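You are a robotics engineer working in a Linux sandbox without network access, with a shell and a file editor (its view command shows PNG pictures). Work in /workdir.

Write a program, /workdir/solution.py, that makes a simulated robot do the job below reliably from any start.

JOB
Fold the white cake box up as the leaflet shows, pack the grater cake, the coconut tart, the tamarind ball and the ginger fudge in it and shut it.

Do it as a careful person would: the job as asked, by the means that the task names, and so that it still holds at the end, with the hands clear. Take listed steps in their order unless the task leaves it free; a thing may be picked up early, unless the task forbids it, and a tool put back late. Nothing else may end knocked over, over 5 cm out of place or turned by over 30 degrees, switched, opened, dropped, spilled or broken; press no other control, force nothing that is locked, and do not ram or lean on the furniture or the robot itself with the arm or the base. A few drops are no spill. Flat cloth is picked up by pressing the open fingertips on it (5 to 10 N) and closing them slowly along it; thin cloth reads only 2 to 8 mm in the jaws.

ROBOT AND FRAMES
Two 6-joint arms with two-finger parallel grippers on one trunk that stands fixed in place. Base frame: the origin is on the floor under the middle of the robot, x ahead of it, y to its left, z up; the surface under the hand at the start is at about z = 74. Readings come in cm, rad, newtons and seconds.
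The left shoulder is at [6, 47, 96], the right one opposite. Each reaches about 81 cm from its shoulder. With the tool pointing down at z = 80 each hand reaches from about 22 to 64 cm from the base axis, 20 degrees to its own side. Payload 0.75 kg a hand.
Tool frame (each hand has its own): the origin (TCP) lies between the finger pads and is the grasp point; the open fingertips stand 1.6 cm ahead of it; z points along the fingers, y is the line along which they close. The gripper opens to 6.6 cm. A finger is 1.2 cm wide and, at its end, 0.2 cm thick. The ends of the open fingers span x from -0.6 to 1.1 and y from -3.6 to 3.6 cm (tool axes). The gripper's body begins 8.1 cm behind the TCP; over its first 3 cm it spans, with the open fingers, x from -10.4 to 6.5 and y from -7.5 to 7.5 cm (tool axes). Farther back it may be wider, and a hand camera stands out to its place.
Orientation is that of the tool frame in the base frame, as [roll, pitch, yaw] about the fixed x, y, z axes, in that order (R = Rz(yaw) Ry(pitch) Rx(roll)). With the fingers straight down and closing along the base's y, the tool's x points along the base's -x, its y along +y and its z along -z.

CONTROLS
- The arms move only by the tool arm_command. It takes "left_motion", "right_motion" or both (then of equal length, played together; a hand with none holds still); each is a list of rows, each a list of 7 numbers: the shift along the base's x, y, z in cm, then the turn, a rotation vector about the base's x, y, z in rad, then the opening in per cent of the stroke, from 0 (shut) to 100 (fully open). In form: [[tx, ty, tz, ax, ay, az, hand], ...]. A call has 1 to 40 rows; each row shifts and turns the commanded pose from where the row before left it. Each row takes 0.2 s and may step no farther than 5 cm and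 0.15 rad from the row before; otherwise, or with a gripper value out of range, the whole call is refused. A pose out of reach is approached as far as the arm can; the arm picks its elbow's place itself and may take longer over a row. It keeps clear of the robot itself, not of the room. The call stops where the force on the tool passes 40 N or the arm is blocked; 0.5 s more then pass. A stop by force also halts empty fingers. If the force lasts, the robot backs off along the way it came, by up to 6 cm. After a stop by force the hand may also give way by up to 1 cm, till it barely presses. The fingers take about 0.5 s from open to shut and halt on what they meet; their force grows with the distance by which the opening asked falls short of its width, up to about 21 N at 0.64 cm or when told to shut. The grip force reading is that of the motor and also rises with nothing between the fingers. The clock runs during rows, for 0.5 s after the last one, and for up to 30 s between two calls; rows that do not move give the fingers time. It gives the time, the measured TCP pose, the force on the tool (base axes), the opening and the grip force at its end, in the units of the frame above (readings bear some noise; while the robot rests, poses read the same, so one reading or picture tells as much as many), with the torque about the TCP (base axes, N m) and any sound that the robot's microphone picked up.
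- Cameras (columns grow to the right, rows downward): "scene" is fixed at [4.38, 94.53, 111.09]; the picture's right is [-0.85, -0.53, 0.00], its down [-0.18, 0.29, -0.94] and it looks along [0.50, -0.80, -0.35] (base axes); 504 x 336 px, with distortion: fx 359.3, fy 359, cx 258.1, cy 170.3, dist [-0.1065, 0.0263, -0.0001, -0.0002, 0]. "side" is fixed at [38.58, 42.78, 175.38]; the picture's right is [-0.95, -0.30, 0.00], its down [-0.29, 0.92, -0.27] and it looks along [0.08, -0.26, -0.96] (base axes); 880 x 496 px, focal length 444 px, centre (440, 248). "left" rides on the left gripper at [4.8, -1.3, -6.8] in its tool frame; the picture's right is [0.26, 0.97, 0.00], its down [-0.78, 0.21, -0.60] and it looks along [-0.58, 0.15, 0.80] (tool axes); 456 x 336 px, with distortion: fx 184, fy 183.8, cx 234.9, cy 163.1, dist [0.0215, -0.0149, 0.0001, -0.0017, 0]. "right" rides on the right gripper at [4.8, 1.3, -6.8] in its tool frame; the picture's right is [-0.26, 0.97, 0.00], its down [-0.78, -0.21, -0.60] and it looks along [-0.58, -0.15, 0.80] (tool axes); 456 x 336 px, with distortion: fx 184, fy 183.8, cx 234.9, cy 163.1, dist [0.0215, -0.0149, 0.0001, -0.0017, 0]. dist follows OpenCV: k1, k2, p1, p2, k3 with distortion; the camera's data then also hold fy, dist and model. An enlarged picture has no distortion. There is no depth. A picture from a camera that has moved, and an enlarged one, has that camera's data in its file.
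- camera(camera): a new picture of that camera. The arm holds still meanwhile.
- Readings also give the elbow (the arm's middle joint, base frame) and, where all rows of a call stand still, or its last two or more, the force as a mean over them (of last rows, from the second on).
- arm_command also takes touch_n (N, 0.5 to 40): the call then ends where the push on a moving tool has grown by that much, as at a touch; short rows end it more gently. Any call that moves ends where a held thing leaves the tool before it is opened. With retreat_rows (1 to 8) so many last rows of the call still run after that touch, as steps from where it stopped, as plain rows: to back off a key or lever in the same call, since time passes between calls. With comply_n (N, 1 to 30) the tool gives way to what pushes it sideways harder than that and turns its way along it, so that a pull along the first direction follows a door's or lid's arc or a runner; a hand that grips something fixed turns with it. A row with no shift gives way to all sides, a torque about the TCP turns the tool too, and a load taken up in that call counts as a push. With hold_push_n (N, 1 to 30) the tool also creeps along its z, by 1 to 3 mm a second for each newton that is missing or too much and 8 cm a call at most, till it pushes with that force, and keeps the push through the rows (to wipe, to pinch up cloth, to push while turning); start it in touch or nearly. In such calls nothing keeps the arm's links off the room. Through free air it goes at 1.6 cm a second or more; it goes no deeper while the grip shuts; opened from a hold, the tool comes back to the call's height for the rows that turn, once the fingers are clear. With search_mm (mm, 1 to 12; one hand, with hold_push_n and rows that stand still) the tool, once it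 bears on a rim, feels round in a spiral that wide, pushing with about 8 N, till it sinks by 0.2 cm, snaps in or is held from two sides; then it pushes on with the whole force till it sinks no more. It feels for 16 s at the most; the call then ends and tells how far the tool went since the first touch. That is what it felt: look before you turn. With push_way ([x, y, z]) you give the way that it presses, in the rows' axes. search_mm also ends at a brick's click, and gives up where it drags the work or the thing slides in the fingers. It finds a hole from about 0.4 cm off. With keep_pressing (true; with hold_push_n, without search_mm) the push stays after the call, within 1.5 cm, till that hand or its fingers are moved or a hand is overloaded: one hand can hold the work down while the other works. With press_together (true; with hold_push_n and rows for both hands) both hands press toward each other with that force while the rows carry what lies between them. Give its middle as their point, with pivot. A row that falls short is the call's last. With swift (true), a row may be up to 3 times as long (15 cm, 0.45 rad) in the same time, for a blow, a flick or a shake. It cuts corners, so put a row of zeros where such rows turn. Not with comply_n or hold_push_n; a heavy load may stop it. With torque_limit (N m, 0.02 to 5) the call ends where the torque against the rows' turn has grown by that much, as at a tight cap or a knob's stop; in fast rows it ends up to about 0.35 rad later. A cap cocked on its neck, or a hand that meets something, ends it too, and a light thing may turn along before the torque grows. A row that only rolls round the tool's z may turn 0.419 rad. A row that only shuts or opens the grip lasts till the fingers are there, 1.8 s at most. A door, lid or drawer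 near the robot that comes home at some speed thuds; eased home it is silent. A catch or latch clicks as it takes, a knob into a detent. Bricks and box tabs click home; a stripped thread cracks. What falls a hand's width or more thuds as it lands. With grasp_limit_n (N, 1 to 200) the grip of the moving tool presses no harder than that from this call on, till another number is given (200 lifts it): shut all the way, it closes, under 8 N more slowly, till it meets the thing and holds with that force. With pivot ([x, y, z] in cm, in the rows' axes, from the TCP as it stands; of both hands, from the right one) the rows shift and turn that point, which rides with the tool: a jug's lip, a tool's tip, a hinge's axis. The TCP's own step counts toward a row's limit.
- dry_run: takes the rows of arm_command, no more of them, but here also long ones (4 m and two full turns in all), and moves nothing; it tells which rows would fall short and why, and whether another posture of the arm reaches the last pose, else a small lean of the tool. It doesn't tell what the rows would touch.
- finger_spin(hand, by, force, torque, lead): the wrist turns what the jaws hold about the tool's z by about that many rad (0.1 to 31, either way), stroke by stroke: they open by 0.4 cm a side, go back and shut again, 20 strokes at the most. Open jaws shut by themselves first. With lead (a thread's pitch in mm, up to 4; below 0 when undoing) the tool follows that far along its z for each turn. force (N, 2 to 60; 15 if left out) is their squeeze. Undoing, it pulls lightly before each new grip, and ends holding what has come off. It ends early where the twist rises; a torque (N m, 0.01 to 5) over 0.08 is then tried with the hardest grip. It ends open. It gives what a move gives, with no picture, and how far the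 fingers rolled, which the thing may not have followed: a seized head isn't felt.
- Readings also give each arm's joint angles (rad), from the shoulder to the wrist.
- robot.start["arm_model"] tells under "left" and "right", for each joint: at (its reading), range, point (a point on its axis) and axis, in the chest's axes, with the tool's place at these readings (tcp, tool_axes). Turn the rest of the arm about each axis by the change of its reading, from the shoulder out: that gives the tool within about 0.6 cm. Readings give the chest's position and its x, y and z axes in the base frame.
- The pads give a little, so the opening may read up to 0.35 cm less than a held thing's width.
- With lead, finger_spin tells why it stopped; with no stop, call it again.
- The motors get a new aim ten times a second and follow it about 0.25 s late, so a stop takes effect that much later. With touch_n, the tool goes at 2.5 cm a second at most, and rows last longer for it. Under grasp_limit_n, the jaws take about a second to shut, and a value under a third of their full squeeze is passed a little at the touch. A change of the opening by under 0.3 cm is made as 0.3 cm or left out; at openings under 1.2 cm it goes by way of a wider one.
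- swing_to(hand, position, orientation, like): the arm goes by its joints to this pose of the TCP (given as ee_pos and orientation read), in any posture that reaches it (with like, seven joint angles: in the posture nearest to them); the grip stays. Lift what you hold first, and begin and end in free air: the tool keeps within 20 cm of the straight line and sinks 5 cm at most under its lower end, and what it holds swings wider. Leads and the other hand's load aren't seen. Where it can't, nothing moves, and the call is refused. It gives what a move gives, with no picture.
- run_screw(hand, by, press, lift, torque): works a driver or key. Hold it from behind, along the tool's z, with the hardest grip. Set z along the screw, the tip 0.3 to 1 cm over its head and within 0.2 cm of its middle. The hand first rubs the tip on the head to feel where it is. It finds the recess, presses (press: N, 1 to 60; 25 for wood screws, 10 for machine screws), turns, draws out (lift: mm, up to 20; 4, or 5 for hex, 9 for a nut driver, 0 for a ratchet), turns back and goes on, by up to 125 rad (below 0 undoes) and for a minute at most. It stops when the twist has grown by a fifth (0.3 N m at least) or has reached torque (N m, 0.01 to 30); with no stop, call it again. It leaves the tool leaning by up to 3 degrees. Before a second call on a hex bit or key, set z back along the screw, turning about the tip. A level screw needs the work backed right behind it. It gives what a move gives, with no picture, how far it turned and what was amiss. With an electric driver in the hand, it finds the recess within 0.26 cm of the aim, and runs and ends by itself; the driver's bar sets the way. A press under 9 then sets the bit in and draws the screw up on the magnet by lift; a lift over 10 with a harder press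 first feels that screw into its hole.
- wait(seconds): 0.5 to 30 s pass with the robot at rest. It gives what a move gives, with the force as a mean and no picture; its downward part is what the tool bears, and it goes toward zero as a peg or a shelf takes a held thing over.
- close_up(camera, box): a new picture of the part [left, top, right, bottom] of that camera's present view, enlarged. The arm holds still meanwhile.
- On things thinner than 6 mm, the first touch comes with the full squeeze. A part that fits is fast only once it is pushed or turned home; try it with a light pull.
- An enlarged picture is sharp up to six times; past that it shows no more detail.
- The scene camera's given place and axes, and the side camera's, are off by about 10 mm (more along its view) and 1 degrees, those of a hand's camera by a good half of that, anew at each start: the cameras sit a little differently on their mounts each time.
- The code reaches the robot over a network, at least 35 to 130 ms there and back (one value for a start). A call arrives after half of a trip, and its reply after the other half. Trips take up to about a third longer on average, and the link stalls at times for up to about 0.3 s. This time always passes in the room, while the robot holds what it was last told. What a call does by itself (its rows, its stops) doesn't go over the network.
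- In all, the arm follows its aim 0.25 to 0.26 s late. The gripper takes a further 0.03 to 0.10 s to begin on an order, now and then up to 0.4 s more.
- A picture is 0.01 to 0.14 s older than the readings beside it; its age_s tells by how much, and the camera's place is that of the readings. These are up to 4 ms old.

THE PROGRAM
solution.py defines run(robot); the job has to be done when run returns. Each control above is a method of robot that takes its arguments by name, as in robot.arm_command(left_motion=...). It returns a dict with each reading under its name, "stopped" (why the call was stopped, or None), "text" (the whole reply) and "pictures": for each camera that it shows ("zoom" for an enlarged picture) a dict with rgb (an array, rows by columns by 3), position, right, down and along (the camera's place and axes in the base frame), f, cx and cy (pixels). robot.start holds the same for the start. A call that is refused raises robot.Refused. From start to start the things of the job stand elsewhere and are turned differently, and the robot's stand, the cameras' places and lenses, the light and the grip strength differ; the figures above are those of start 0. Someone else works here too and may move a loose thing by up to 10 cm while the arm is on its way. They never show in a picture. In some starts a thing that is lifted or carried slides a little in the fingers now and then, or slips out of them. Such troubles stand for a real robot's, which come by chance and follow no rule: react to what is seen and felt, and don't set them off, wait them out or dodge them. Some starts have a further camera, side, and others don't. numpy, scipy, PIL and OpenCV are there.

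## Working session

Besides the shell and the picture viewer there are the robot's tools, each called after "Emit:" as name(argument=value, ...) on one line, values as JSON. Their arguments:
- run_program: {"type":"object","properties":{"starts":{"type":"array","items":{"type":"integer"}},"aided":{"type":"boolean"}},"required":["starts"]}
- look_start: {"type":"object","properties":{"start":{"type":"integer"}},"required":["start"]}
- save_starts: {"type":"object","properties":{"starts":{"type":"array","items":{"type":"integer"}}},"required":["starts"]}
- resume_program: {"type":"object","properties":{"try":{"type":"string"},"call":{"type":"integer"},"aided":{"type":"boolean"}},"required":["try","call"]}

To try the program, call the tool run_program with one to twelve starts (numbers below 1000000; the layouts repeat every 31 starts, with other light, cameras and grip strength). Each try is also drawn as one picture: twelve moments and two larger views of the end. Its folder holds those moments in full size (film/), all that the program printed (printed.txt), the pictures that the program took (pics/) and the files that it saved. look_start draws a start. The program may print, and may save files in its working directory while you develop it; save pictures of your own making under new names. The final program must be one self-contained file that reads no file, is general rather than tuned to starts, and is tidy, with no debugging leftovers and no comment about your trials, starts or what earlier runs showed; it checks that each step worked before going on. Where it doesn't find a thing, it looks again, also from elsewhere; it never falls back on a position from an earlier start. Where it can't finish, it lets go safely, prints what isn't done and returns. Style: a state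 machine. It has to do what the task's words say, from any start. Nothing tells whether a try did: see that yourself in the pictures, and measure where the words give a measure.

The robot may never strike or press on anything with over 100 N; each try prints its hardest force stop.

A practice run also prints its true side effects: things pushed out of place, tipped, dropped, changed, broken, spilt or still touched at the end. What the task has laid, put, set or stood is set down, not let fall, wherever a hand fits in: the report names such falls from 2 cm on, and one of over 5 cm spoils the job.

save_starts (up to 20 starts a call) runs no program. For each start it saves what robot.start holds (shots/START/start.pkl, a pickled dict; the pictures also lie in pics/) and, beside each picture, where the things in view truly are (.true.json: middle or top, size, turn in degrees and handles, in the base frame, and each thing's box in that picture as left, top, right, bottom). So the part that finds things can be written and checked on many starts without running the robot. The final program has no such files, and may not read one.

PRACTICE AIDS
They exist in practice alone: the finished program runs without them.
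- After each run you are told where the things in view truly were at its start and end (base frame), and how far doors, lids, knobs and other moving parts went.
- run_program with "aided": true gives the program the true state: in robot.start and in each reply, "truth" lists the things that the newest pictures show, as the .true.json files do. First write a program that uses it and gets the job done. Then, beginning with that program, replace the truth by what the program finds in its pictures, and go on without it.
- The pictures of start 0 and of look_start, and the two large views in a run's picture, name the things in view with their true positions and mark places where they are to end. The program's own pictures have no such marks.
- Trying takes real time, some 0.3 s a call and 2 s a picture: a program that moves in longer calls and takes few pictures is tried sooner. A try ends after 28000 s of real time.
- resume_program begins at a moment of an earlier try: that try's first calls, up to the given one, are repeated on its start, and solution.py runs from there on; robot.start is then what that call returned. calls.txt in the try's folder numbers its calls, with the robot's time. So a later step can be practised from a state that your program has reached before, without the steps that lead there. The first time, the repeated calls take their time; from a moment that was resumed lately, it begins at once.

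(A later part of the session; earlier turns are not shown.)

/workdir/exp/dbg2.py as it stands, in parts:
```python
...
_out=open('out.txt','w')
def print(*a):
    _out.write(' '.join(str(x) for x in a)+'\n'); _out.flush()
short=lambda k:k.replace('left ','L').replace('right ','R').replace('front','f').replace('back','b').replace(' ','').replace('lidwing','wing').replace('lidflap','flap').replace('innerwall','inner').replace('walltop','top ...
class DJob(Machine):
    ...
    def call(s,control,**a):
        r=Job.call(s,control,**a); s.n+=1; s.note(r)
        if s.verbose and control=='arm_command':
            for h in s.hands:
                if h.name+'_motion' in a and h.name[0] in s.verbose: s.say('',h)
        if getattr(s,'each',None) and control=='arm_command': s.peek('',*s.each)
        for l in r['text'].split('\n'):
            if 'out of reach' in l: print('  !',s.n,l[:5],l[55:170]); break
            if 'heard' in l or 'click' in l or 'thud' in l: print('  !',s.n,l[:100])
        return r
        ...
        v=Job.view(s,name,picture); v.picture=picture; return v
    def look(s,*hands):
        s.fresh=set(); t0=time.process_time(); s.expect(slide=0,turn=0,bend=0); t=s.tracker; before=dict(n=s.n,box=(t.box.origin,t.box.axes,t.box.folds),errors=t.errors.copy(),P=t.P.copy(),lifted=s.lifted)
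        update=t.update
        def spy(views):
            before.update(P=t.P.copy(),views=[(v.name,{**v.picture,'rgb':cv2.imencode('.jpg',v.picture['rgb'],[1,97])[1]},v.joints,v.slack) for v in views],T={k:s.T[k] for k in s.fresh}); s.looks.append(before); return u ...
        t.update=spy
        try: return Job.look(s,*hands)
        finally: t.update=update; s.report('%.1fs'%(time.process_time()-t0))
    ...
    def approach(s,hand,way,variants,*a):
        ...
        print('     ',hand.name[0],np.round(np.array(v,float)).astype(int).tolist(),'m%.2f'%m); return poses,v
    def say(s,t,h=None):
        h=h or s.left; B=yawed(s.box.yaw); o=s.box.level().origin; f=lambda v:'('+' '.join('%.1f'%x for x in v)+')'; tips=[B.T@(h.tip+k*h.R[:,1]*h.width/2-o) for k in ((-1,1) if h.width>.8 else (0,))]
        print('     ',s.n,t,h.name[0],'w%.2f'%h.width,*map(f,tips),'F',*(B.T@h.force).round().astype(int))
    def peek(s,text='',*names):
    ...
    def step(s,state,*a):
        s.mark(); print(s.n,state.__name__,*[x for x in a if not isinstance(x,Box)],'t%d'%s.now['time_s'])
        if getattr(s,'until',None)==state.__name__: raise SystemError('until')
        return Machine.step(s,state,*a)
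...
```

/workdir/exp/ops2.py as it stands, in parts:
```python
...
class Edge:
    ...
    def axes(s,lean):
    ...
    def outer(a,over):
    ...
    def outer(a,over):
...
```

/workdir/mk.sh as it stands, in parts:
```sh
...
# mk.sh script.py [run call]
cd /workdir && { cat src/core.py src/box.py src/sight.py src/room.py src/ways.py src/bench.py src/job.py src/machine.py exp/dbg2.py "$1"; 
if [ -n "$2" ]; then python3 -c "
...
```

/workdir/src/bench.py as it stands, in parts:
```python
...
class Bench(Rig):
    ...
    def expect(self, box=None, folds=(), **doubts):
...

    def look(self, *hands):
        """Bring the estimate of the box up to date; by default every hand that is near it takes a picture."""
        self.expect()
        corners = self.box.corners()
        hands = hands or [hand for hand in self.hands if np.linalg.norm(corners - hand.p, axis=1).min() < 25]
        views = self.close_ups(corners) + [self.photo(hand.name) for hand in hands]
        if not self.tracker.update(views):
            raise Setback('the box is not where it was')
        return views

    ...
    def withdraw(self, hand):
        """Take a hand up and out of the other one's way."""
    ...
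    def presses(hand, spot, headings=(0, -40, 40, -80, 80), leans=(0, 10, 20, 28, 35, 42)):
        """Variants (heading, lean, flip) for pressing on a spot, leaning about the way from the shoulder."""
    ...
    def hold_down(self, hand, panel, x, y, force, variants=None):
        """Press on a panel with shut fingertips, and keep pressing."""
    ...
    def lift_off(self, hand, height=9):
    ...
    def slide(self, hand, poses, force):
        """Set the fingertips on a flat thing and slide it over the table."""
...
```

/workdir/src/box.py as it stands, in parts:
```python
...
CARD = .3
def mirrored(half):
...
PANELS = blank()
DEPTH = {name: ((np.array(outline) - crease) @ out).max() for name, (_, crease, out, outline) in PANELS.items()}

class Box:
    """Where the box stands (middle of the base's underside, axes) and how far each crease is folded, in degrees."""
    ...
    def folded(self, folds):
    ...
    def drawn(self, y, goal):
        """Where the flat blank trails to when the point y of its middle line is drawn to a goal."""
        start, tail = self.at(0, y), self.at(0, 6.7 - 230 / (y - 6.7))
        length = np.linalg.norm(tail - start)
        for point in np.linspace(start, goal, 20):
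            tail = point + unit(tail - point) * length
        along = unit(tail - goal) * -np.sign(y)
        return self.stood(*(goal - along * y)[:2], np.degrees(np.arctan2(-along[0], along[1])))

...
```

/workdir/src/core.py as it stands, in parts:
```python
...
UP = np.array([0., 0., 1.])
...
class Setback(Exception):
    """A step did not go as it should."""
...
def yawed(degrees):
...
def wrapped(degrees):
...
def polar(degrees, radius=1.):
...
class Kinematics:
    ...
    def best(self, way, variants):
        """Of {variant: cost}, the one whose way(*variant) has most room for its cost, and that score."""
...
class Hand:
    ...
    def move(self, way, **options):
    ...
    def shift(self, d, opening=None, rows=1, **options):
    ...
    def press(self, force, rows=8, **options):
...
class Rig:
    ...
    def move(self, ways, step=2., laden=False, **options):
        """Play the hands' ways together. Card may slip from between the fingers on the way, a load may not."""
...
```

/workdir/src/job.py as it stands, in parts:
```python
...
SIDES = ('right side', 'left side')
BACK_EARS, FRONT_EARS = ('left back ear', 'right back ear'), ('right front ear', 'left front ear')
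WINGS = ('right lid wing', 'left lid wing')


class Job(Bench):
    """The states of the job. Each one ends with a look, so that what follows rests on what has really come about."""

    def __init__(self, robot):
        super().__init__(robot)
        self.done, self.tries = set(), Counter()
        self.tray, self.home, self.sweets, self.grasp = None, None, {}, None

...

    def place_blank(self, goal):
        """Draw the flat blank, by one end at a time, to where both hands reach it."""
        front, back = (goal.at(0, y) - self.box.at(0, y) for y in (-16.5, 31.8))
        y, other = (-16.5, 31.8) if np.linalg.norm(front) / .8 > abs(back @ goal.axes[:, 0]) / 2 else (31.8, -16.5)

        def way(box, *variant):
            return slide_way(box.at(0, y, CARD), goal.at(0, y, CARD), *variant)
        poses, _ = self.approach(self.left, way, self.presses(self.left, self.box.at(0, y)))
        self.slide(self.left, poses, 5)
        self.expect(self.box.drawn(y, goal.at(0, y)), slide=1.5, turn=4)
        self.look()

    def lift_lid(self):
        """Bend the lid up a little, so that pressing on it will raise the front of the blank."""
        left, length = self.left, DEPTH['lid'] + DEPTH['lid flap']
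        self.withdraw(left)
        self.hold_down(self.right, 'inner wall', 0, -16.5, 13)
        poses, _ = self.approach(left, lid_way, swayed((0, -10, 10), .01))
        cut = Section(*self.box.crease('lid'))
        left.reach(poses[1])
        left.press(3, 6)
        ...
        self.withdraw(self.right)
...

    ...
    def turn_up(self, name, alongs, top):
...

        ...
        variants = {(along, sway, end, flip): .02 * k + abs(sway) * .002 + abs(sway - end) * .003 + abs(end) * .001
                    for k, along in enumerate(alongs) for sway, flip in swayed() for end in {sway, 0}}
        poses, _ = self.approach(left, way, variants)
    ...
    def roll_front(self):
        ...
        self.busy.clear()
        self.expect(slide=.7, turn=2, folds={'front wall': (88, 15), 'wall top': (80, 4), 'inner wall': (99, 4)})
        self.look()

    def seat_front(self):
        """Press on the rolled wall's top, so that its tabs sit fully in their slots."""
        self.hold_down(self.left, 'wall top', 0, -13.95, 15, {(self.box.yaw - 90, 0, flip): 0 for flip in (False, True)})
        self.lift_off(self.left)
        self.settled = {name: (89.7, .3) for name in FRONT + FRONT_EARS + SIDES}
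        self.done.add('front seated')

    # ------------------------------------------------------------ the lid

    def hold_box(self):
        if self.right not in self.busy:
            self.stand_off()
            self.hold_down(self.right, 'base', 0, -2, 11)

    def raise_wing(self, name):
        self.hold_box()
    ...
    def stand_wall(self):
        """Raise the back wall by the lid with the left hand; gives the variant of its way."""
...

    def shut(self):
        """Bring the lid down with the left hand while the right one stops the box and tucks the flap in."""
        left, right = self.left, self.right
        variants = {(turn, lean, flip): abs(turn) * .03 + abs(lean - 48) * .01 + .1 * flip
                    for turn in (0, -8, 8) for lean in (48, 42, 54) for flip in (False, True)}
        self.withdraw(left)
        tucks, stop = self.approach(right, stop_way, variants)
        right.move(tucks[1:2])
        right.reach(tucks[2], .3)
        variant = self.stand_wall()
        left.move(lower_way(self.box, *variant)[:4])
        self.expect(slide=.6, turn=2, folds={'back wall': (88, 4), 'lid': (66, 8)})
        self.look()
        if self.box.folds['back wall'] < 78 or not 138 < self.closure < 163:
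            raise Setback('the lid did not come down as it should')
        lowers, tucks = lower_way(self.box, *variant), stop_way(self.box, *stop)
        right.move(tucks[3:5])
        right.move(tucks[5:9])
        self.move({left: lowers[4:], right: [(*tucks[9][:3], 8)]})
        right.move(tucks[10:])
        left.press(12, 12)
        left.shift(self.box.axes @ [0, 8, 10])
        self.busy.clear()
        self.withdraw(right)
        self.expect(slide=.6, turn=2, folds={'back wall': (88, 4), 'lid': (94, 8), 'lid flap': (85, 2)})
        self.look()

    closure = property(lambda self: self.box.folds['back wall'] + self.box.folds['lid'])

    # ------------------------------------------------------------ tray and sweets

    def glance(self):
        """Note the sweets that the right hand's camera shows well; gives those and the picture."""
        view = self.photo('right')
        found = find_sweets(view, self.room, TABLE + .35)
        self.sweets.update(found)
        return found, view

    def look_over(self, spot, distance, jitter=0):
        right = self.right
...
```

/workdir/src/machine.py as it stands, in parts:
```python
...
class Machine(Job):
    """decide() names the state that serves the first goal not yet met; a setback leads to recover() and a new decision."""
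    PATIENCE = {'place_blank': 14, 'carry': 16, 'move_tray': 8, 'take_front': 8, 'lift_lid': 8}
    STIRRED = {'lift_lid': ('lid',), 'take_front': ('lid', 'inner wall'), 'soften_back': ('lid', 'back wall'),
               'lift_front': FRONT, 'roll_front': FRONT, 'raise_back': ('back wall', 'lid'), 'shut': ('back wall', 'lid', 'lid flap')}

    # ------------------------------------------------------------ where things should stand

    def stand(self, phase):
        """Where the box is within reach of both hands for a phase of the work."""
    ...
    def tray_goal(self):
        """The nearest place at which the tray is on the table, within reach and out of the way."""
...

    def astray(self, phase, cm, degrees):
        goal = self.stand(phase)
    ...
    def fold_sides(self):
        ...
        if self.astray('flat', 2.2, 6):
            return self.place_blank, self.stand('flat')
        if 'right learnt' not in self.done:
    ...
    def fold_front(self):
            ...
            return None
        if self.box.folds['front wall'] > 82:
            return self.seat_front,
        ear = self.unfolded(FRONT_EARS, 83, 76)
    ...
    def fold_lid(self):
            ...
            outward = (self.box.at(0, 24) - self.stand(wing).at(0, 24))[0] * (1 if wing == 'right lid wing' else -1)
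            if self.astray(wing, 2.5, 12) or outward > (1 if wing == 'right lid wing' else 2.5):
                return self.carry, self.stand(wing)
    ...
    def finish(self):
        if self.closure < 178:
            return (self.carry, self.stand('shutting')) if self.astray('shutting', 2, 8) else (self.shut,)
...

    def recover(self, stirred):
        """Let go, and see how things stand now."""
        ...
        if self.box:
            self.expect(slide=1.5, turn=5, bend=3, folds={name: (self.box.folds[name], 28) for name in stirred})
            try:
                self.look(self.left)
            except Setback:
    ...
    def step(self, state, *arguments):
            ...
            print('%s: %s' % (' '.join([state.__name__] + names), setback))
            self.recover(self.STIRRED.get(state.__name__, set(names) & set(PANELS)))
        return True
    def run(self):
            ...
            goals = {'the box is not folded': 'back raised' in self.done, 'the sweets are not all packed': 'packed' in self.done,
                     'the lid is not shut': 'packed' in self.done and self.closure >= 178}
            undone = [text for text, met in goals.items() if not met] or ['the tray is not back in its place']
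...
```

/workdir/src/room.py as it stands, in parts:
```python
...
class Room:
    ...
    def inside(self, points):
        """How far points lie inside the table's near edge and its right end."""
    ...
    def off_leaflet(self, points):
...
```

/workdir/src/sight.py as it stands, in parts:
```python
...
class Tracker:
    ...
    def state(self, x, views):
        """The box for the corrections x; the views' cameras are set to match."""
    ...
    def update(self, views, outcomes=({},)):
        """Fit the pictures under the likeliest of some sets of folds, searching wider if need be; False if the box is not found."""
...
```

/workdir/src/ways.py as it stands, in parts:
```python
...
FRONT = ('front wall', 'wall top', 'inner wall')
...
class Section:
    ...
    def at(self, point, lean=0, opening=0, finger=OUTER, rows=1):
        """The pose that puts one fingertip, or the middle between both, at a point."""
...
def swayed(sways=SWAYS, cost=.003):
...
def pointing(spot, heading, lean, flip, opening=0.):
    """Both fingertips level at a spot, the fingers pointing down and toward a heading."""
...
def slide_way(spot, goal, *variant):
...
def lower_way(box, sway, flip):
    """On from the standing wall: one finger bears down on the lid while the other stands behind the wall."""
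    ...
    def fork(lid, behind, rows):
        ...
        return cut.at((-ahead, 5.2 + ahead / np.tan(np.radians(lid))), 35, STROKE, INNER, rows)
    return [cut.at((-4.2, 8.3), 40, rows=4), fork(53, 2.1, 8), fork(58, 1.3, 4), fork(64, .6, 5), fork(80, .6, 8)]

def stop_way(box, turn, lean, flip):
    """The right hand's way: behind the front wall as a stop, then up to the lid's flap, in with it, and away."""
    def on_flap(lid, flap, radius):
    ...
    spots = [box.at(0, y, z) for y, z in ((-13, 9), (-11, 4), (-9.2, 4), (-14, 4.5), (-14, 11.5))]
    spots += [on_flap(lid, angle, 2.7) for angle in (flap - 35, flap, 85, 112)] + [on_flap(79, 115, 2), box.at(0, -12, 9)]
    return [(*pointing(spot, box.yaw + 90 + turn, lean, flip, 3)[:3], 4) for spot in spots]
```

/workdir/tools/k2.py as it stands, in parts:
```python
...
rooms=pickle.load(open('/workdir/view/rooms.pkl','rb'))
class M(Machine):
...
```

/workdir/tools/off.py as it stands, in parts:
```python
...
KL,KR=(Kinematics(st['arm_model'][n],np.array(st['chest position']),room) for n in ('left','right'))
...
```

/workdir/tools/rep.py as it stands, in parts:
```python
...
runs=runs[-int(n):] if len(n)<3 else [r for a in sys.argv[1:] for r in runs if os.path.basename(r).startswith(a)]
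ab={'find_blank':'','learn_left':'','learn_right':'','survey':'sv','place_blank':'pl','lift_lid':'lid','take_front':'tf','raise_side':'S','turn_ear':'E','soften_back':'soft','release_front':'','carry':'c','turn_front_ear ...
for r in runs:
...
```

```bash
cd /workdir && python3 - <<'E'
s=open('src/bench.py').read()
s=s.replace('''    def look(self, *hands):
        """Bring the estimate of the box up to date; by default every hand that is near it takes a picture."""
        self.expect()
        corners = self.box.corners()
''','''    def look(self, *hands, outcomes=({},)):
        """Bring the estimate of the box up to date; by default every hand that is near it takes a picture."""
        self.expect()
        corners = np.concatenate([self.box.folded({name: folds[name][0] for name in folds}).corners() for folds in outcomes])
''')
s=s.replace("if not self.tracker.update(views):","if not self.tracker.update(views, outcomes):")
open('src/bench.py','w').write(s)

s=open('src/job.py').read()
s=s.replace('''WINGS = ('right lid wing', 'left lid wing')
''','''WINGS = ('right lid wing', 'left lid wing')
ENDS = (-16.5, 31.8)

# How the front and the lid may stand after a step: name -> (angle, doubt)
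ROLLED = {'front wall': (89.5, 1.5), 'wall top': (78, 5), 'inner wall': (101, 5)}
FRONTS = [ROLLED] + [{name: (angle, 9) for name, angle in zip(FRONT, angles)} for angles in ((2, 5, 9), (47, 5, 8), (45, 35, 12), (30, 60, 15))]
SHUT = {'back wall': (88, 2), 'lid': (94, 3), 'lid flap': (85, 2)}
AJAR = {'back wall': (86, 3), 'lid': (80, 4), 'lid flap': (88, 8)}
LIDS = [SHUT, AJAR] + [{'back wall': (wall, 9), 'lid': (lid, 9), 'lid flap': (55, 9)} for wall, lid in ((35, 12), (48, 32), (50, 55))]
''')
i=s.index('    def place_blank'); j=s.index('    def lift_lid')
s=s[:i]+'''    def draw_blank(self, y, goal):
        """Draw the flat blank over the table by one of its ends."""
        def way(box, *variant):
            return slide_way(box.at(0, y, CARD), goal + CARD * UP, *variant)
        poses, _ = self.approach(self.left, way, self.presses(self.left, self.box.at(0, y)))
        self.slide(self.left, poses, 5)
        self.expect(self.box.drawn(y, goal), slide=1.5, turn=4)
        self.look()

'''+s[j:]
s=s.replace("for k, along in enumerate(alongs) for sway, flip in swayed() for end in {sway, 0}}","for k, along in enumerate(alongs) for sway, flip in swayed() if sway > -30 for end in {sway, 0}}")
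s=s.replace('''        self.expect(slide=.7, turn=2, folds={'front wall': (88, 15), 'wall top': (80, 4), 'inner wall': (99, 4)})
        self.look()
''','''        self.expect(slide=.7, turn=2, bend=3)
        self.look(outcomes=[ROLLED] if self.clicks >= 2 else FRONTS)
''')
i=s.index('    def seat_front'); j=s.index('    # ------------------------------------------------------------ the lid')
s=s[:i]+'''    def seat_front(self):
        """Press on the rolled wall's top, so that its tabs sit fully in their slots."""
        for x in (0, 4.5, -4.5):
            self.hold_down(self.left, 'wall top', x, -13.95, 15, {(self.box.yaw - 90, 0, flip): 0 for flip in (False, True)})
            self.lift_off(self.left)
            if self.clicks >= 2:
                break
        self.look(outcomes=[ROLLED] if self.clicks >= 2 else FRONTS)
        if self.rolled:
            self.settled = {'wall top': (86, 1), 'inner wall': (93, 1), **dict.fromkeys(FRONT[:1] + FRONT_EARS + SIDES, (89.7, .3))}
            self.done.add('front seated')

    rolled = property(lambda self: self.box.folds['front wall'] > 82 and sum(self.box.folds[name] for name in FRONT) > 250)

'''+s[j:]
i=s.index('    def shut(self)'); j=s.index('    closure = property')
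s=s[:i]+'''    def shut(self):
        """Bring the lid down with the left hand while the right one stops the box and tucks the flap in."""
        left, right = self.left, self.right
        variants = {(turn, lean, flip): abs(turn) * .03 + abs(lean - 48) * .01 + .1 * flip
                    for turn in (0, -8, 8) for lean in (48, 42, 54) for flip in (False, True)}
        self.withdraw(left)
        tucks, stop = self.approach(right, stop_way, variants)
        right.move(tucks[1:2])
        right.reach(tucks[2], .3)
        variant = self.stand_wall()
        left.move(lower_way(self.box, *variant)[:3])
        for _ in range(3):
            if self.tuck_flap(variant, stop):
                break
        left.shift(self.box.axes @ [0, 8, 10])
        self.busy.clear()
        self.withdraw(right)
        self.expect(slide=.6, turn=2)
        self.look(outcomes=LIDS)

    def tuck_flap(self, variant, stop):
        """Hold the lid ajar, turn its flap in over the front wall and press the lid home; True if it went down."""
        left, right = self.left, self.right
        left.move(lower_way(self.box, *variant)[3:4])
        self.expect(slide=.6, turn=2, folds={'back wall': (88, 2), 'lid': (62, 6), 'lid flap': (60, 6)})
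        self.look()
        if self.box.folds['back wall'] < 78 or not 138 < self.closure < 163:
            raise Setback('the lid did not come down as it should')
        lowers, tucks = lower_way(self.box, *variant), stop_way(self.box, *stop)
        right.move(tucks[3:5])
        right.move(tucks[5:9])
        self.move({left: lowers[4:], right: tucks[9:11]})
        right.move(tucks[11:])
        left.press(12, 12)
        self.expect(slide=.6, turn=2)
        self.look(outcomes=(SHUT, AJAR))
        return self.closure > CLOSED

'''+s[j:]
s=s.replace("ENDS = (-16.5, 31.8)\n","ENDS, CLOSED = (-16.5, 31.8), 174\n")
open('src/job.py','w').write(s)

s=open('src/ways.py').read()
s=s.replace("fork(64, .6, 5), fork(80, .6, 8)]","fork(64, .6, 5), fork(80, .6, 8), fork(87, .6, 6)]")
s=s.replace("""[on_flap(79, 115, 2), box.at(0, -12, 9)]
    return [(*pointing(spot, box.yaw + 90 + turn, lean, flip, 3)[:3], 4) for spot in spots]""","""[on_flap(79, 115, 2), on_flap(84, 110, 1.5), box.at(0, -12, 9)]
    return [(*pointing(spot, box.yaw + 90 + turn, lean, flip, 3)[:3], rows) for spot, rows in zip(spots, [4] * 9 + [8, 6, 4])]""")
open('src/ways.py','w').write(s)

s=open('src/machine.py').read()
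s=s.replace("PATIENCE = {'place_blank': 14,","PATIENCE = {'draw_blank': 20,")
i=s.index('    STIRRED = '); j=s.index('\n    # ------------------------------------------------------------ where things')
s=s[:i]+'''    STIRRED = {'lift_lid': [{'lid': (10, 10)}], 'take_front': [{'lid': (12, 8), 'inner wall': (10, 10)}],
               'soften_back': [{'lid': (8, 8), 'back wall': (6, 8)}], 'lift_front': FRONTS, 'roll_front': FRONTS, 'seat_front': FRONTS,
               'raise_back': LIDS + [{'lid': (8, 8), 'back wall': (6, 8)}], 'shut': LIDS}
'''+s[j:]
s=s.replace('''    def astray(self''','''    def next_draw(self):
        """By which end to draw the flat blank, and whereto. One that lies far askew is swung round bit by bit."""
        goal, shoulder = self.stand('flat'), self.left.kin.shoulder
        if abs(wrapped(goal.yaw - self.box.yaw)) < 45:
            front, back = (goal.at(0, y) - self.box.at(0, y) for y in ENDS)
            y = ENDS[int(np.linalg.norm(front) / .8 < abs(back @ goal.axes[:, 0]) / 2)]
            return y, goal.at(0, y)

        def draws(box):
            for y, heading, length in product(ENDS + (-8, 22), range(0, 360, 30), (7, 15)):
                way = box.at(0, y) + np.outer([0, 1], np.r_[polar(heading, length), 0])
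                reach = np.linalg.norm((way - shoulder)[:, :2], axis=1)
                if self.room.inside(way) > 2 and 27 < reach.min() and reach.max() < 63 and self.room.off_leaflet(way) > 4:
                    yield y, way[1]

        def cost(box):
            rim, middle = np.array([box.at(x, y) for x, y in RIM]), box.at(0, 6.7)
            room = min(self.room.off_leaflet(rim), rim[:, 0].min() - 19, self.room.inside(middle) - 6,
                       np.linalg.norm(rim - self.tray[0], axis=1).min() - 13)
            return .3 * np.linalg.norm(middle - goal.at(0, 6.7)) + .4 * abs(wrapped(box.yaw - goal.yaw)) + 2 * max(0, -room)
        return min(draws(self.box), key=lambda draw: cost(self.box.drawn(*draw)) + np.random.rand())

    def astray(self''')
s=s.replace("return self.place_blank, self.stand('flat')","return self.draw_blank, *self.next_draw()")
s=s.replace("if self.box.folds['front wall'] > 82:\n            return self.seat_front,","if self.rolled:\n            return self.seat_front,")
s=s.replace("outward > (1 if wing == 'right lid wing' else 2.5)","outward > 1.2")
s=s.replace("if self.closure < 178:","if self.closure < CLOSED:").replace("self.closure >= 178","self.closure >= CLOSED")
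s=s.replace('''    def recover(self, stirred):''','''    def recover(self, outcomes):''')
s=s.replace('''            self.expect(slide=1.5, turn=5, bend=3, folds={name: (self.box.folds[name], 28) for name in stirred})
            try:
                self.look(self.left)''','''            self.expect(slide=1.5, turn=5, bend=3)
            try:
                self.look(self.left, outcomes=outcomes)''')
s=s.replace("self.recover(self.STIRRED.get(state.__name__, set(names) & set(PANELS)))","self.recover(self.STIRRED.get(state.__name__, [{name: (45, 35) for name in names if name in PANELS}]))")
open('src/machine.py','w').write(s)
s=open('src/box.py').read()
s=s.replace("DEPTH = {","RIM = mirrored([(7.5, -18.9), (12.8, -13), (13, 0), (12.8, 13), (11.8, 27.5), (6, 33.8)])\nDEPTH = {")
open('src/box.py','w').write(s)
s=open('exp/dbg2.py').read()
s=s.replace("def look(s,*hands):","def look(s,*hands,**o):").replace("def spy(views):","def spy(views,*a):").replace("return update(views)","return update(views,*a)").replace("Job.look(s,*hands)","Job.look(s,*hands,**o)")
s=s.replace("""        if s.verbose and control=='arm_command':
            for h in s.hands:
                if h.name+'_motion' in a and h.name[0] in s.verbose: s.say('',h)""","""        if control=='arm_command' and s.box:
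            for h in s.hands:
                if h.name+'_motion' in a: s.say('%dr'%len(a[h.name+'_motion'])+('P' if 'hold_push_n' in a else '')+(' STOP' if r['stopped'] else ''),h,h.name[0] in s.verbose)""")
s=s.replace("def say(s,t,h=None):","def say(s,t,h=None,loud=True):").replace("        print('     ',s.n,t,h.name[0],'w%.2f'","        (print if loud else trace)('     ',s.n,t,h.name[0],'w%.2f'")
s=s.replace("""def print(*a):
""","""_tr=open('trace.txt','w')
def trace(*a): _tr.write(' '.join(str(x) for x in a).strip()+'\\n'); _tr.flush()
def print(*a):
    trace(*a)
""")
s=s.replace("*[x for x in a if not isinstance(x,Box)],'t%d'","*[x for x in a if isinstance(x,str)],'t%d'")
open('exp/dbg2.py','w').write(s)
E
sed -i "s/'place_blank':'pl'/'place_blank':'pl','draw_blank':'pl'/" tools/rep.py
cat > tools/k3.py <<'E'
exec(open('/workdir/tools/k2.py').read().split('import sys')[0])
for lay,x,y,yaw in ((5,53.5,33.5,160),(5,50,40,-170),(5,45,30,-140),(5,48,35,100),(0,42,36,175),(7,52,38,165),(17,40,38,170),(13,50,36,-100)):
    m=M(rooms[lay]); g=m.tray_goal(); m.tray=(m.tray[0] if g is None else g,m.tray[1]); m.left=type('H',(),{'kin':KL}); m.box=Box([x,y,74],yawed(yaw)); o=[]
    for k in range(20):
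        if not m.astray('flat',2.2,6): break
        e,to=m.next_draw(); sc=KL.best(lambda *v:slide_way(m.box.at(0,e,CARD),to+CARD*UP,*v),m.presses(m.left,m.box.at(0,e)))[0]
        m.box=m.box.drawn(e,to); rim=np.array([m.box.at(*p) for p in RIM]); r=min(room.off_leaflet(rim),rim[:,0].min()-19)
        o.append('%d:%d%s%s'%(e,m.box.yaw,'(k%.1f)'%sc if sc<0 else '','(r%d)'%r if r<-1 else ''))
    print(lay,yaw,*o)
E
python3 tools/k3.py
```

```text
5 160 22:132 -8:118 22:91(r-1) -8:64(r-3) -8:38 -16:23(r-2) 31:2 -16:10
5 -170 -8:-142 22:-129 22:-104(r-2) 22:-76(r-2) 22:-51 -8:-25 -16:-5 31:13 -16:5
5 -140 -8:-112 -8:-84(r-1) -8:-71(r-1) -8:-63 -8:-71(r-1) -8:-84(r-1) -8:-71(r-1) -8:-63 -8:-71(r-1) -8:-84(r-1) -8:-71(r-1) -8:-63 -8:-71(r-1) -8:-84(r-1) -8:-71(r-1) -8:-84(r-1) -8:-71(r-1) -8:-63 -8:-71(r-1) -8:-84(r-1)
5 100 -8:88(r-1) -8:61 22:33 -16:3
0 175 31:150 -8:137 22:127(r-2) -8:102(r-5) -8:74(r-5) 22:46(r-5) -16:17 31:4
7 165 22:141 -8:120(r-1) -8:93(r-3) -8:80(r-3) -8:67(r-5) -8:54(r-5) -8:26(r-7) -16:50(r-15) 31:-5(k-0.3) -16:13
17 170 -16:158 31:146(r-1) 31:156 31:146(r-1) 31:156 31:146(r-1) 31:156 31:146(r-1) 31:156 31:146(r-1) 31:156 31:146(r-1) 31:156 31:146(r-1) 31:156 31:146(r-1) 31:156 31:146(r-1) 31:156 31:146(r-1)
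13 -100 -8:-76(r-2) 22:-48 -8:-20 31:16 -16:4
```

```bash
cd /workdir && ls runs/169_start5/film | tail -4 | tr '\n' ' '; python3 -c "
import cv2,glob,numpy as np
a=cv2.imread('runs/169_start5/film.png'); print(a.shape); h=a.shape[0]
cv2.imwrite('view/a.png',cv2.resize(a[int(h*.5):],None,fx=.7,fy=.7,interpolation=cv2.INTER_AREA))"
```

```text
08_93s.png 09_106s.png 10_119s.png 11_127s.png (1000, 1280, 3)
```

View /workdir/view/a.png

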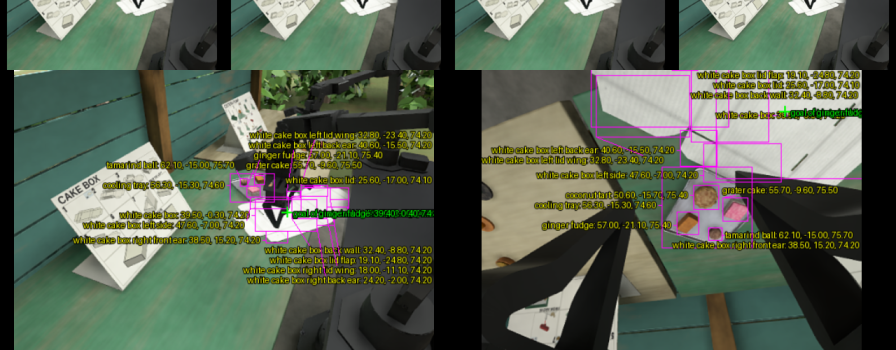

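```bash
cd /workdir && python3 - <<'E'
s=open('src/machine.py').read()
i=s.index('        def cost(box):\n            rim'); j=s.index('    def astray(self')
s=s[:i]+'''        def cost(box):
            rim, middle = box.origin + np.c_[RIM] @ box.axes[:, :2].T, box.at(0, 6.7)
            room = min(self.room.off_leaflet(rim), rim[:, 0].min() - 18, self.room.inside(middle) - 7,
                       np.linalg.norm(rim - self.tray[0], axis=1).min() - 13)
            return .3 * np.linalg.norm(middle - goal.at(0, 6.7)) + .4 * abs(wrapped(box.yaw - goal.yaw)) + 1.5 * max(0, -room)
        plans = [(0, self.box, None)]
        for _ in range(3):
            ahead = [(spent, box.drawn(*draw), first or draw) for spent, box, first in plans for draw in draws(box)]
            plans = sorted(((.3 * spent + cost(box), box, first) for spent, box, first in ahead), key=lambda plan: plan[0])[:14]
        if not plans:
            raise Setback('the blank is out of reach')
        return plans[0][2]

'''+s[j:]
s=s.replace("rim, middle = box.origin + np.c_[RIM] @ box.axes[:, :2].T","rim, middle = box.origin + RIM @ box.axes[:, :2].T")
s=s.replace("return self.draw_blank, *self.next_draw()","return self.place_blank,")
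s=s.replace("PATIENCE = {'draw_blank': 20,","PATIENCE = {'place_blank': 20,")
s=s.replace('''    def astray(self''','''    def place_blank(self):
        self.draw_blank(*self.next_draw())

    def astray(self''')
open('src/machine.py','w').write(s)
s=open('src/box.py').read()
s=s.replace("RIM = mirrored([(7.5, -18.9), (12.8, -13), (13, 0), (12.8, 13), (11.8, 27.5), (6, 33.8)])","RIM = np.array(mirrored([(7.5, -18.9), (12.8, -13), (13, 0), (12.8, 13), (11.8, 27.5), (6, 33.8)]))")
s=s.replace("np.linspace(start, goal, 20)","np.linspace(start, goal, 12)")
open('src/box.py','w').write(s)
E
time python3 tools/k3.py
```

```text
5 160 22:132 -8:104(r-2) 22:75(r-3) 22:47(r-4) -16:0 31:11
5 -170 -8:-144 -8:-124 22:-96(r-6) -8:-68(r-4) 22:-40 22:-12 -16:4
5 -140 22:-117 -8:-90(r-2) -8:-63 22:-41 31:-16 -16:-6 31:13 -16:5
5 100 -8:76(r-3) 22:48(r-4) -16:0(k-0.0) 31:10
0 175 -16:149(r-1) 22:122(r-2) -8:96(r-6) -8:68(r-5) 22:40(r-2) -16:18 31:3 -16:10
7 165 22:141 -16:121(r-2) -8:94(r-5) -8:68(r-4) -8:40(r-2) -16:43(k-0.1)(r-12) 31:-3(k-0.3) -16:13
17 170 22:147(r-3) -8:134(r-3) -8:111(r-9) -8:83(r-10) -8:57(r-6) 22:30 -16:16 31:4
13 -100 -8:-76(r-2) 22:-48 -8:-23 -16:-13 31:16 -16:4
real	0m11.122s
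user	0m11.073s
sys	0m0.082s
```

```bash
cd /workdir; ls; wc -l src/*.py; cat mk.sh; cat exp/all.py; cat exp/dbg2.py
```

```text
__pycache__
exp
mk.sh
pics
runs
shots
solution.py
src
start0
tools
view
  119 src/bench.py
   96 src/box.py
  284 src/core.py
  509 src/job.py
  229 src/machine.py
  126 src/room.py
  340 src/sight.py
  211 src/ways.py
 1914 total
#!/bin/bash
# mk.sh script.py [run call]
cd /workdir && { cat src/core.py src/box.py src/sight.py src/room.py src/ways.py src/bench.py src/job.py src/machine.py exp/dbg2.py "$1"; 
if [ -n "$2" ]; then python3 -c "
import pickle,glob
print('STATE=%r'%pickle.load(open(glob.glob('runs/$2*/states.pkl')[0],'rb'))[$3])"; fi; } > solution.py && python3 -m py_compile solution.py
def script(j):
    j.run()

import pickle,time,base64,zlib,traceback
np.set_printoptions(precision=2,suppress=True,linewidth=200)
_out=open('out.txt','w')
_tr=open('trace.txt','w')
def trace(*a): _tr.write(' '.join(str(x) for x in a).strip()+'\n'); _tr.flush()
def print(*a):
    trace(*a)
    _out.write(' '.join(str(x) for x in a)+'\n'); _out.flush()
short=lambda k:k.replace('left ','L').replace('right ','R').replace('front','f').replace('back','b').replace(' ','').replace('lidwing','wing').replace('lidflap','flap').replace('innerwall','inner').replace('walltop','top')
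class DJob(Machine):
    def __init__(s,robot):
        if globals().get('NOSIDE'): robot.start['pictures'].pop('side',None)
        s.T={}; s.n=0; s.shown={}; s.fresh=set(); s.looks=[]; s.saved={}; s.tag=''
        if 'STATE' in globals():
            st=pickle.loads(zlib.decompress(base64.b64decode(STATE))); now=dict(robot.start); robot.start.update(st['start']); robot.start['pictures']={}
            Job.__init__(s,robot); s.now=now; s.restore(st)
        else:
            s.start0={k:robot.start[k] for k in ('arm_model','chest position')}
            s.pics0={k:{**v,'rgb':np.full_like(v['rgb'],128)} for k,v in robot.start['pictures'].items() if k in ('scene','side')}
            Job.__init__(s,robot)
        s.note(robot.start)
    verbose=''
    KEEP=('done','tray','home','sweets','lifted','grasp','n','T','start0','pics0','tries','stands','packed','settled','tops')
    def mark(s):
        t=s.tracker; b=t.box
        st=dict(start=s.start0,own={k:getattr(s,k) for k in s.KEEP if hasattr(s,k)},box=b and (b.origin,b.axes,b.folds),errors=t.errors,P=t.P.astype('f4'),room=dict(vars(s.room)),busy=[h.name for h in s.busy],hands=[(h.opening,h.sense) for h in s.hands])
        s.saved[s.n]=base64.b64encode(zlib.compress(pickle.dumps(st))).decode(); pickle.dump(s.saved,open('states.pkl','wb'))
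    def restore(s,st):
        vars(s).update(st['own']); t=s.tracker; t.box=Box(*st['box']); t.errors=st['errors']; t.P=st['P'].astype(float)+1e-7*np.eye(t.SIZE); vars(s.room).update(st['room']); s.busy={getattr(s,n) for n in st['busy']}
        for h,(o,se) in zip(s.hands,st['hands']): h.opening,h.sense,h.kin.errors=o,se,t.errors[t.ARM[h.name]:][:6]
        s.fixed=[s.view(k,v) for k,v in s.pics0.items()]; s.first=None
    def note(s,r):
        for t in r.get('truth',[]):
            n=t['name'].replace('white cake box','box').replace('box ',''); s.T[n]=t; s.fresh.add(n)
    def call(s,control,**a):
        r=Job.call(s,control,**a); s.n+=1; s.note(r)
        if control=='arm_command' and s.box:
            for h in s.hands:
                if h.name+'_motion' in a: s.say('%dr'%len(a[h.name+'_motion'])+('P' if 'hold_push_n' in a else '')+(' STOP' if r['stopped'] else ''),h,h.name[0] in s.verbose)
        if getattr(s,'each',None) and control=='arm_command': s.peek('',*s.each)
        for l in r['text'].split('\n'):
            if 'out of reach' in l: print('  !',s.n,l[:5],l[55:170]); break
            if 'heard' in l or 'click' in l or 'thud' in l: print('  !',s.n,l[:100])
        return r
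    def view(s,name,picture):
        v=Job.view(s,name,picture); v.picture=picture; return v
    def look(s,*hands,**o):
        s.fresh=set(); t0=time.process_time(); s.expect(slide=0,turn=0,bend=0); t=s.tracker; before=dict(n=s.n,box=(t.box.origin,t.box.axes,t.box.folds),errors=t.errors.copy(),P=t.P.copy(),lifted=s.lifted)
        update=t.update
        def spy(views,*a):
            before.update(P=t.P.copy(),views=[(v.name,{**v.picture,'rgb':cv2.imencode('.jpg',v.picture['rgb'],[1,97])[1]},v.joints,v.slack) for v in views],T={k:s.T[k] for k in s.fresh}); s.looks.append(before); return update(views,*a)
        t.update=spy
        try: return Job.look(s,*hands,**o)
        finally: t.update=update; s.report('%.1fs'%(time.process_time()-t0))
    def report(s,text=''):
        b=s.box; T=s.T.get('box'); o=[]
        for k in NAMES[1:]:
            e=b.folds[k]; tr=s.T[k].get('now') if k in s.fresh else None; key=e if tr is None else tr
            if abs(key-s.shown.get(k,0))>4 or (tr is not None and abs(e-tr)>7): o.append('%s=%.0f/%s'%(short(k),e,'?' if tr is None else round(tr))); s.shown[k]=key
        d='' if 'box' not in s.fresh else 'd%s %.0f'%((b.at(0,0,.15)-T['centre']).round(1),wrapped(b.yaw-T['yaw']))
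        print('  ',s.n,'%.2f'%s.tracker.share,text,'(%.1f %.1f %.0f)'%(*b.origin[:2],b.yaw),d,*o)
    def glance(s):
        f,v=Job.glance(s); print('      see',s.n,*['%s %s %d'%(k.split()[1],(p-s.T[k]['centre'])[:2].round(1) if k in s.T else p.round(1),wrapped(4*(y-s.T[k]['yaw']))/4 if k in s.T and len(SWEETS[k][0])==8 else 0) for k,(p,y) in f.items()]); return f,v
    def bring(s,name,way):
        w=s.right.width
        try: Job.bring(s,name,way)
        finally: print('      width %.2f'%w)
    def spot_tray(s,*a):
        Job.spot_tray(s,*a); t=s.T.get('cooling tray'); print('      tray',s.tray[0][:2].round(1),round(s.tray[1]),'true',t and (t['centre'][:2],t['yaw']))
    def approach(s,hand,way,variants,*a):
        poses,v=Job.approach(s,hand,way,variants,*a); m=hand.kin.follow(hand.q,poses)[1]
        print('     ',hand.name[0],np.round(np.array(v,float)).astype(int).tolist(),'m%.2f'%m); return poses,v
    def say(s,t,h=None,loud=True):
        h=h or s.left; B=yawed(s.box.yaw); o=s.box.level().origin; f=lambda v:'('+' '.join('%.1f'%x for x in v)+')'; tips=[B.T@(h.tip+k*h.R[:,1]*h.width/2-o) for k in ((-1,1) if h.width>.8 else (0,))]
        (print if loud else trace)('     ',s.n,t,h.name[0],'w%.2f'%h.width,*map(f,tips),'F',*(B.T@h.force).round().astype(int))
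    def peek(s,text='',*names):
        s.fresh=set(); b=s.box; v=s.fixed[-1]; s.tracker.aim(v); c=v.project(b.at(0,getattr(s,'peekY',-6),3)); r=getattr(s,'peekR',55); r=s.call('close_up',camera=v.name,box=[int(x) for x in (c[0]-r*1.3,c[1]-r,c[0]+r*1.3,c[1]+r)])
        print('       >',text,*['%s=%s'%(short(k),round(s.T[k].get('now')) if k in s.fresh else '?') for k in names or FRONT+SIDES],np.round(s.T['box']['centre'][:2],1))
    def do(s,state,*a):
        s.mark(); print(s.n,state,*[x for x in a if not isinstance(x,(Box,Hand))],'t%d'%s.now['time_s']); getattr(s,state)(*a)
    def step(s,state,*a):
        s.mark(); print(s.n,state.__name__,*[x for x in a if isinstance(x,str)],'t%d'%s.now['time_s'])
        if getattr(s,'until',None)==state.__name__: raise SystemError('until')
        return Machine.step(s,state,*a)
    def close(s):
        s.mark(); print('END',s.n); pickle.dump(s.looks,open('looks.pkl','wb'))
def run(robot):
    j=DJob(robot)
    try: script(j)
    except Exception as e: print('EXC',j.n,traceback.format_exc()[-500:])
    j.close()
```

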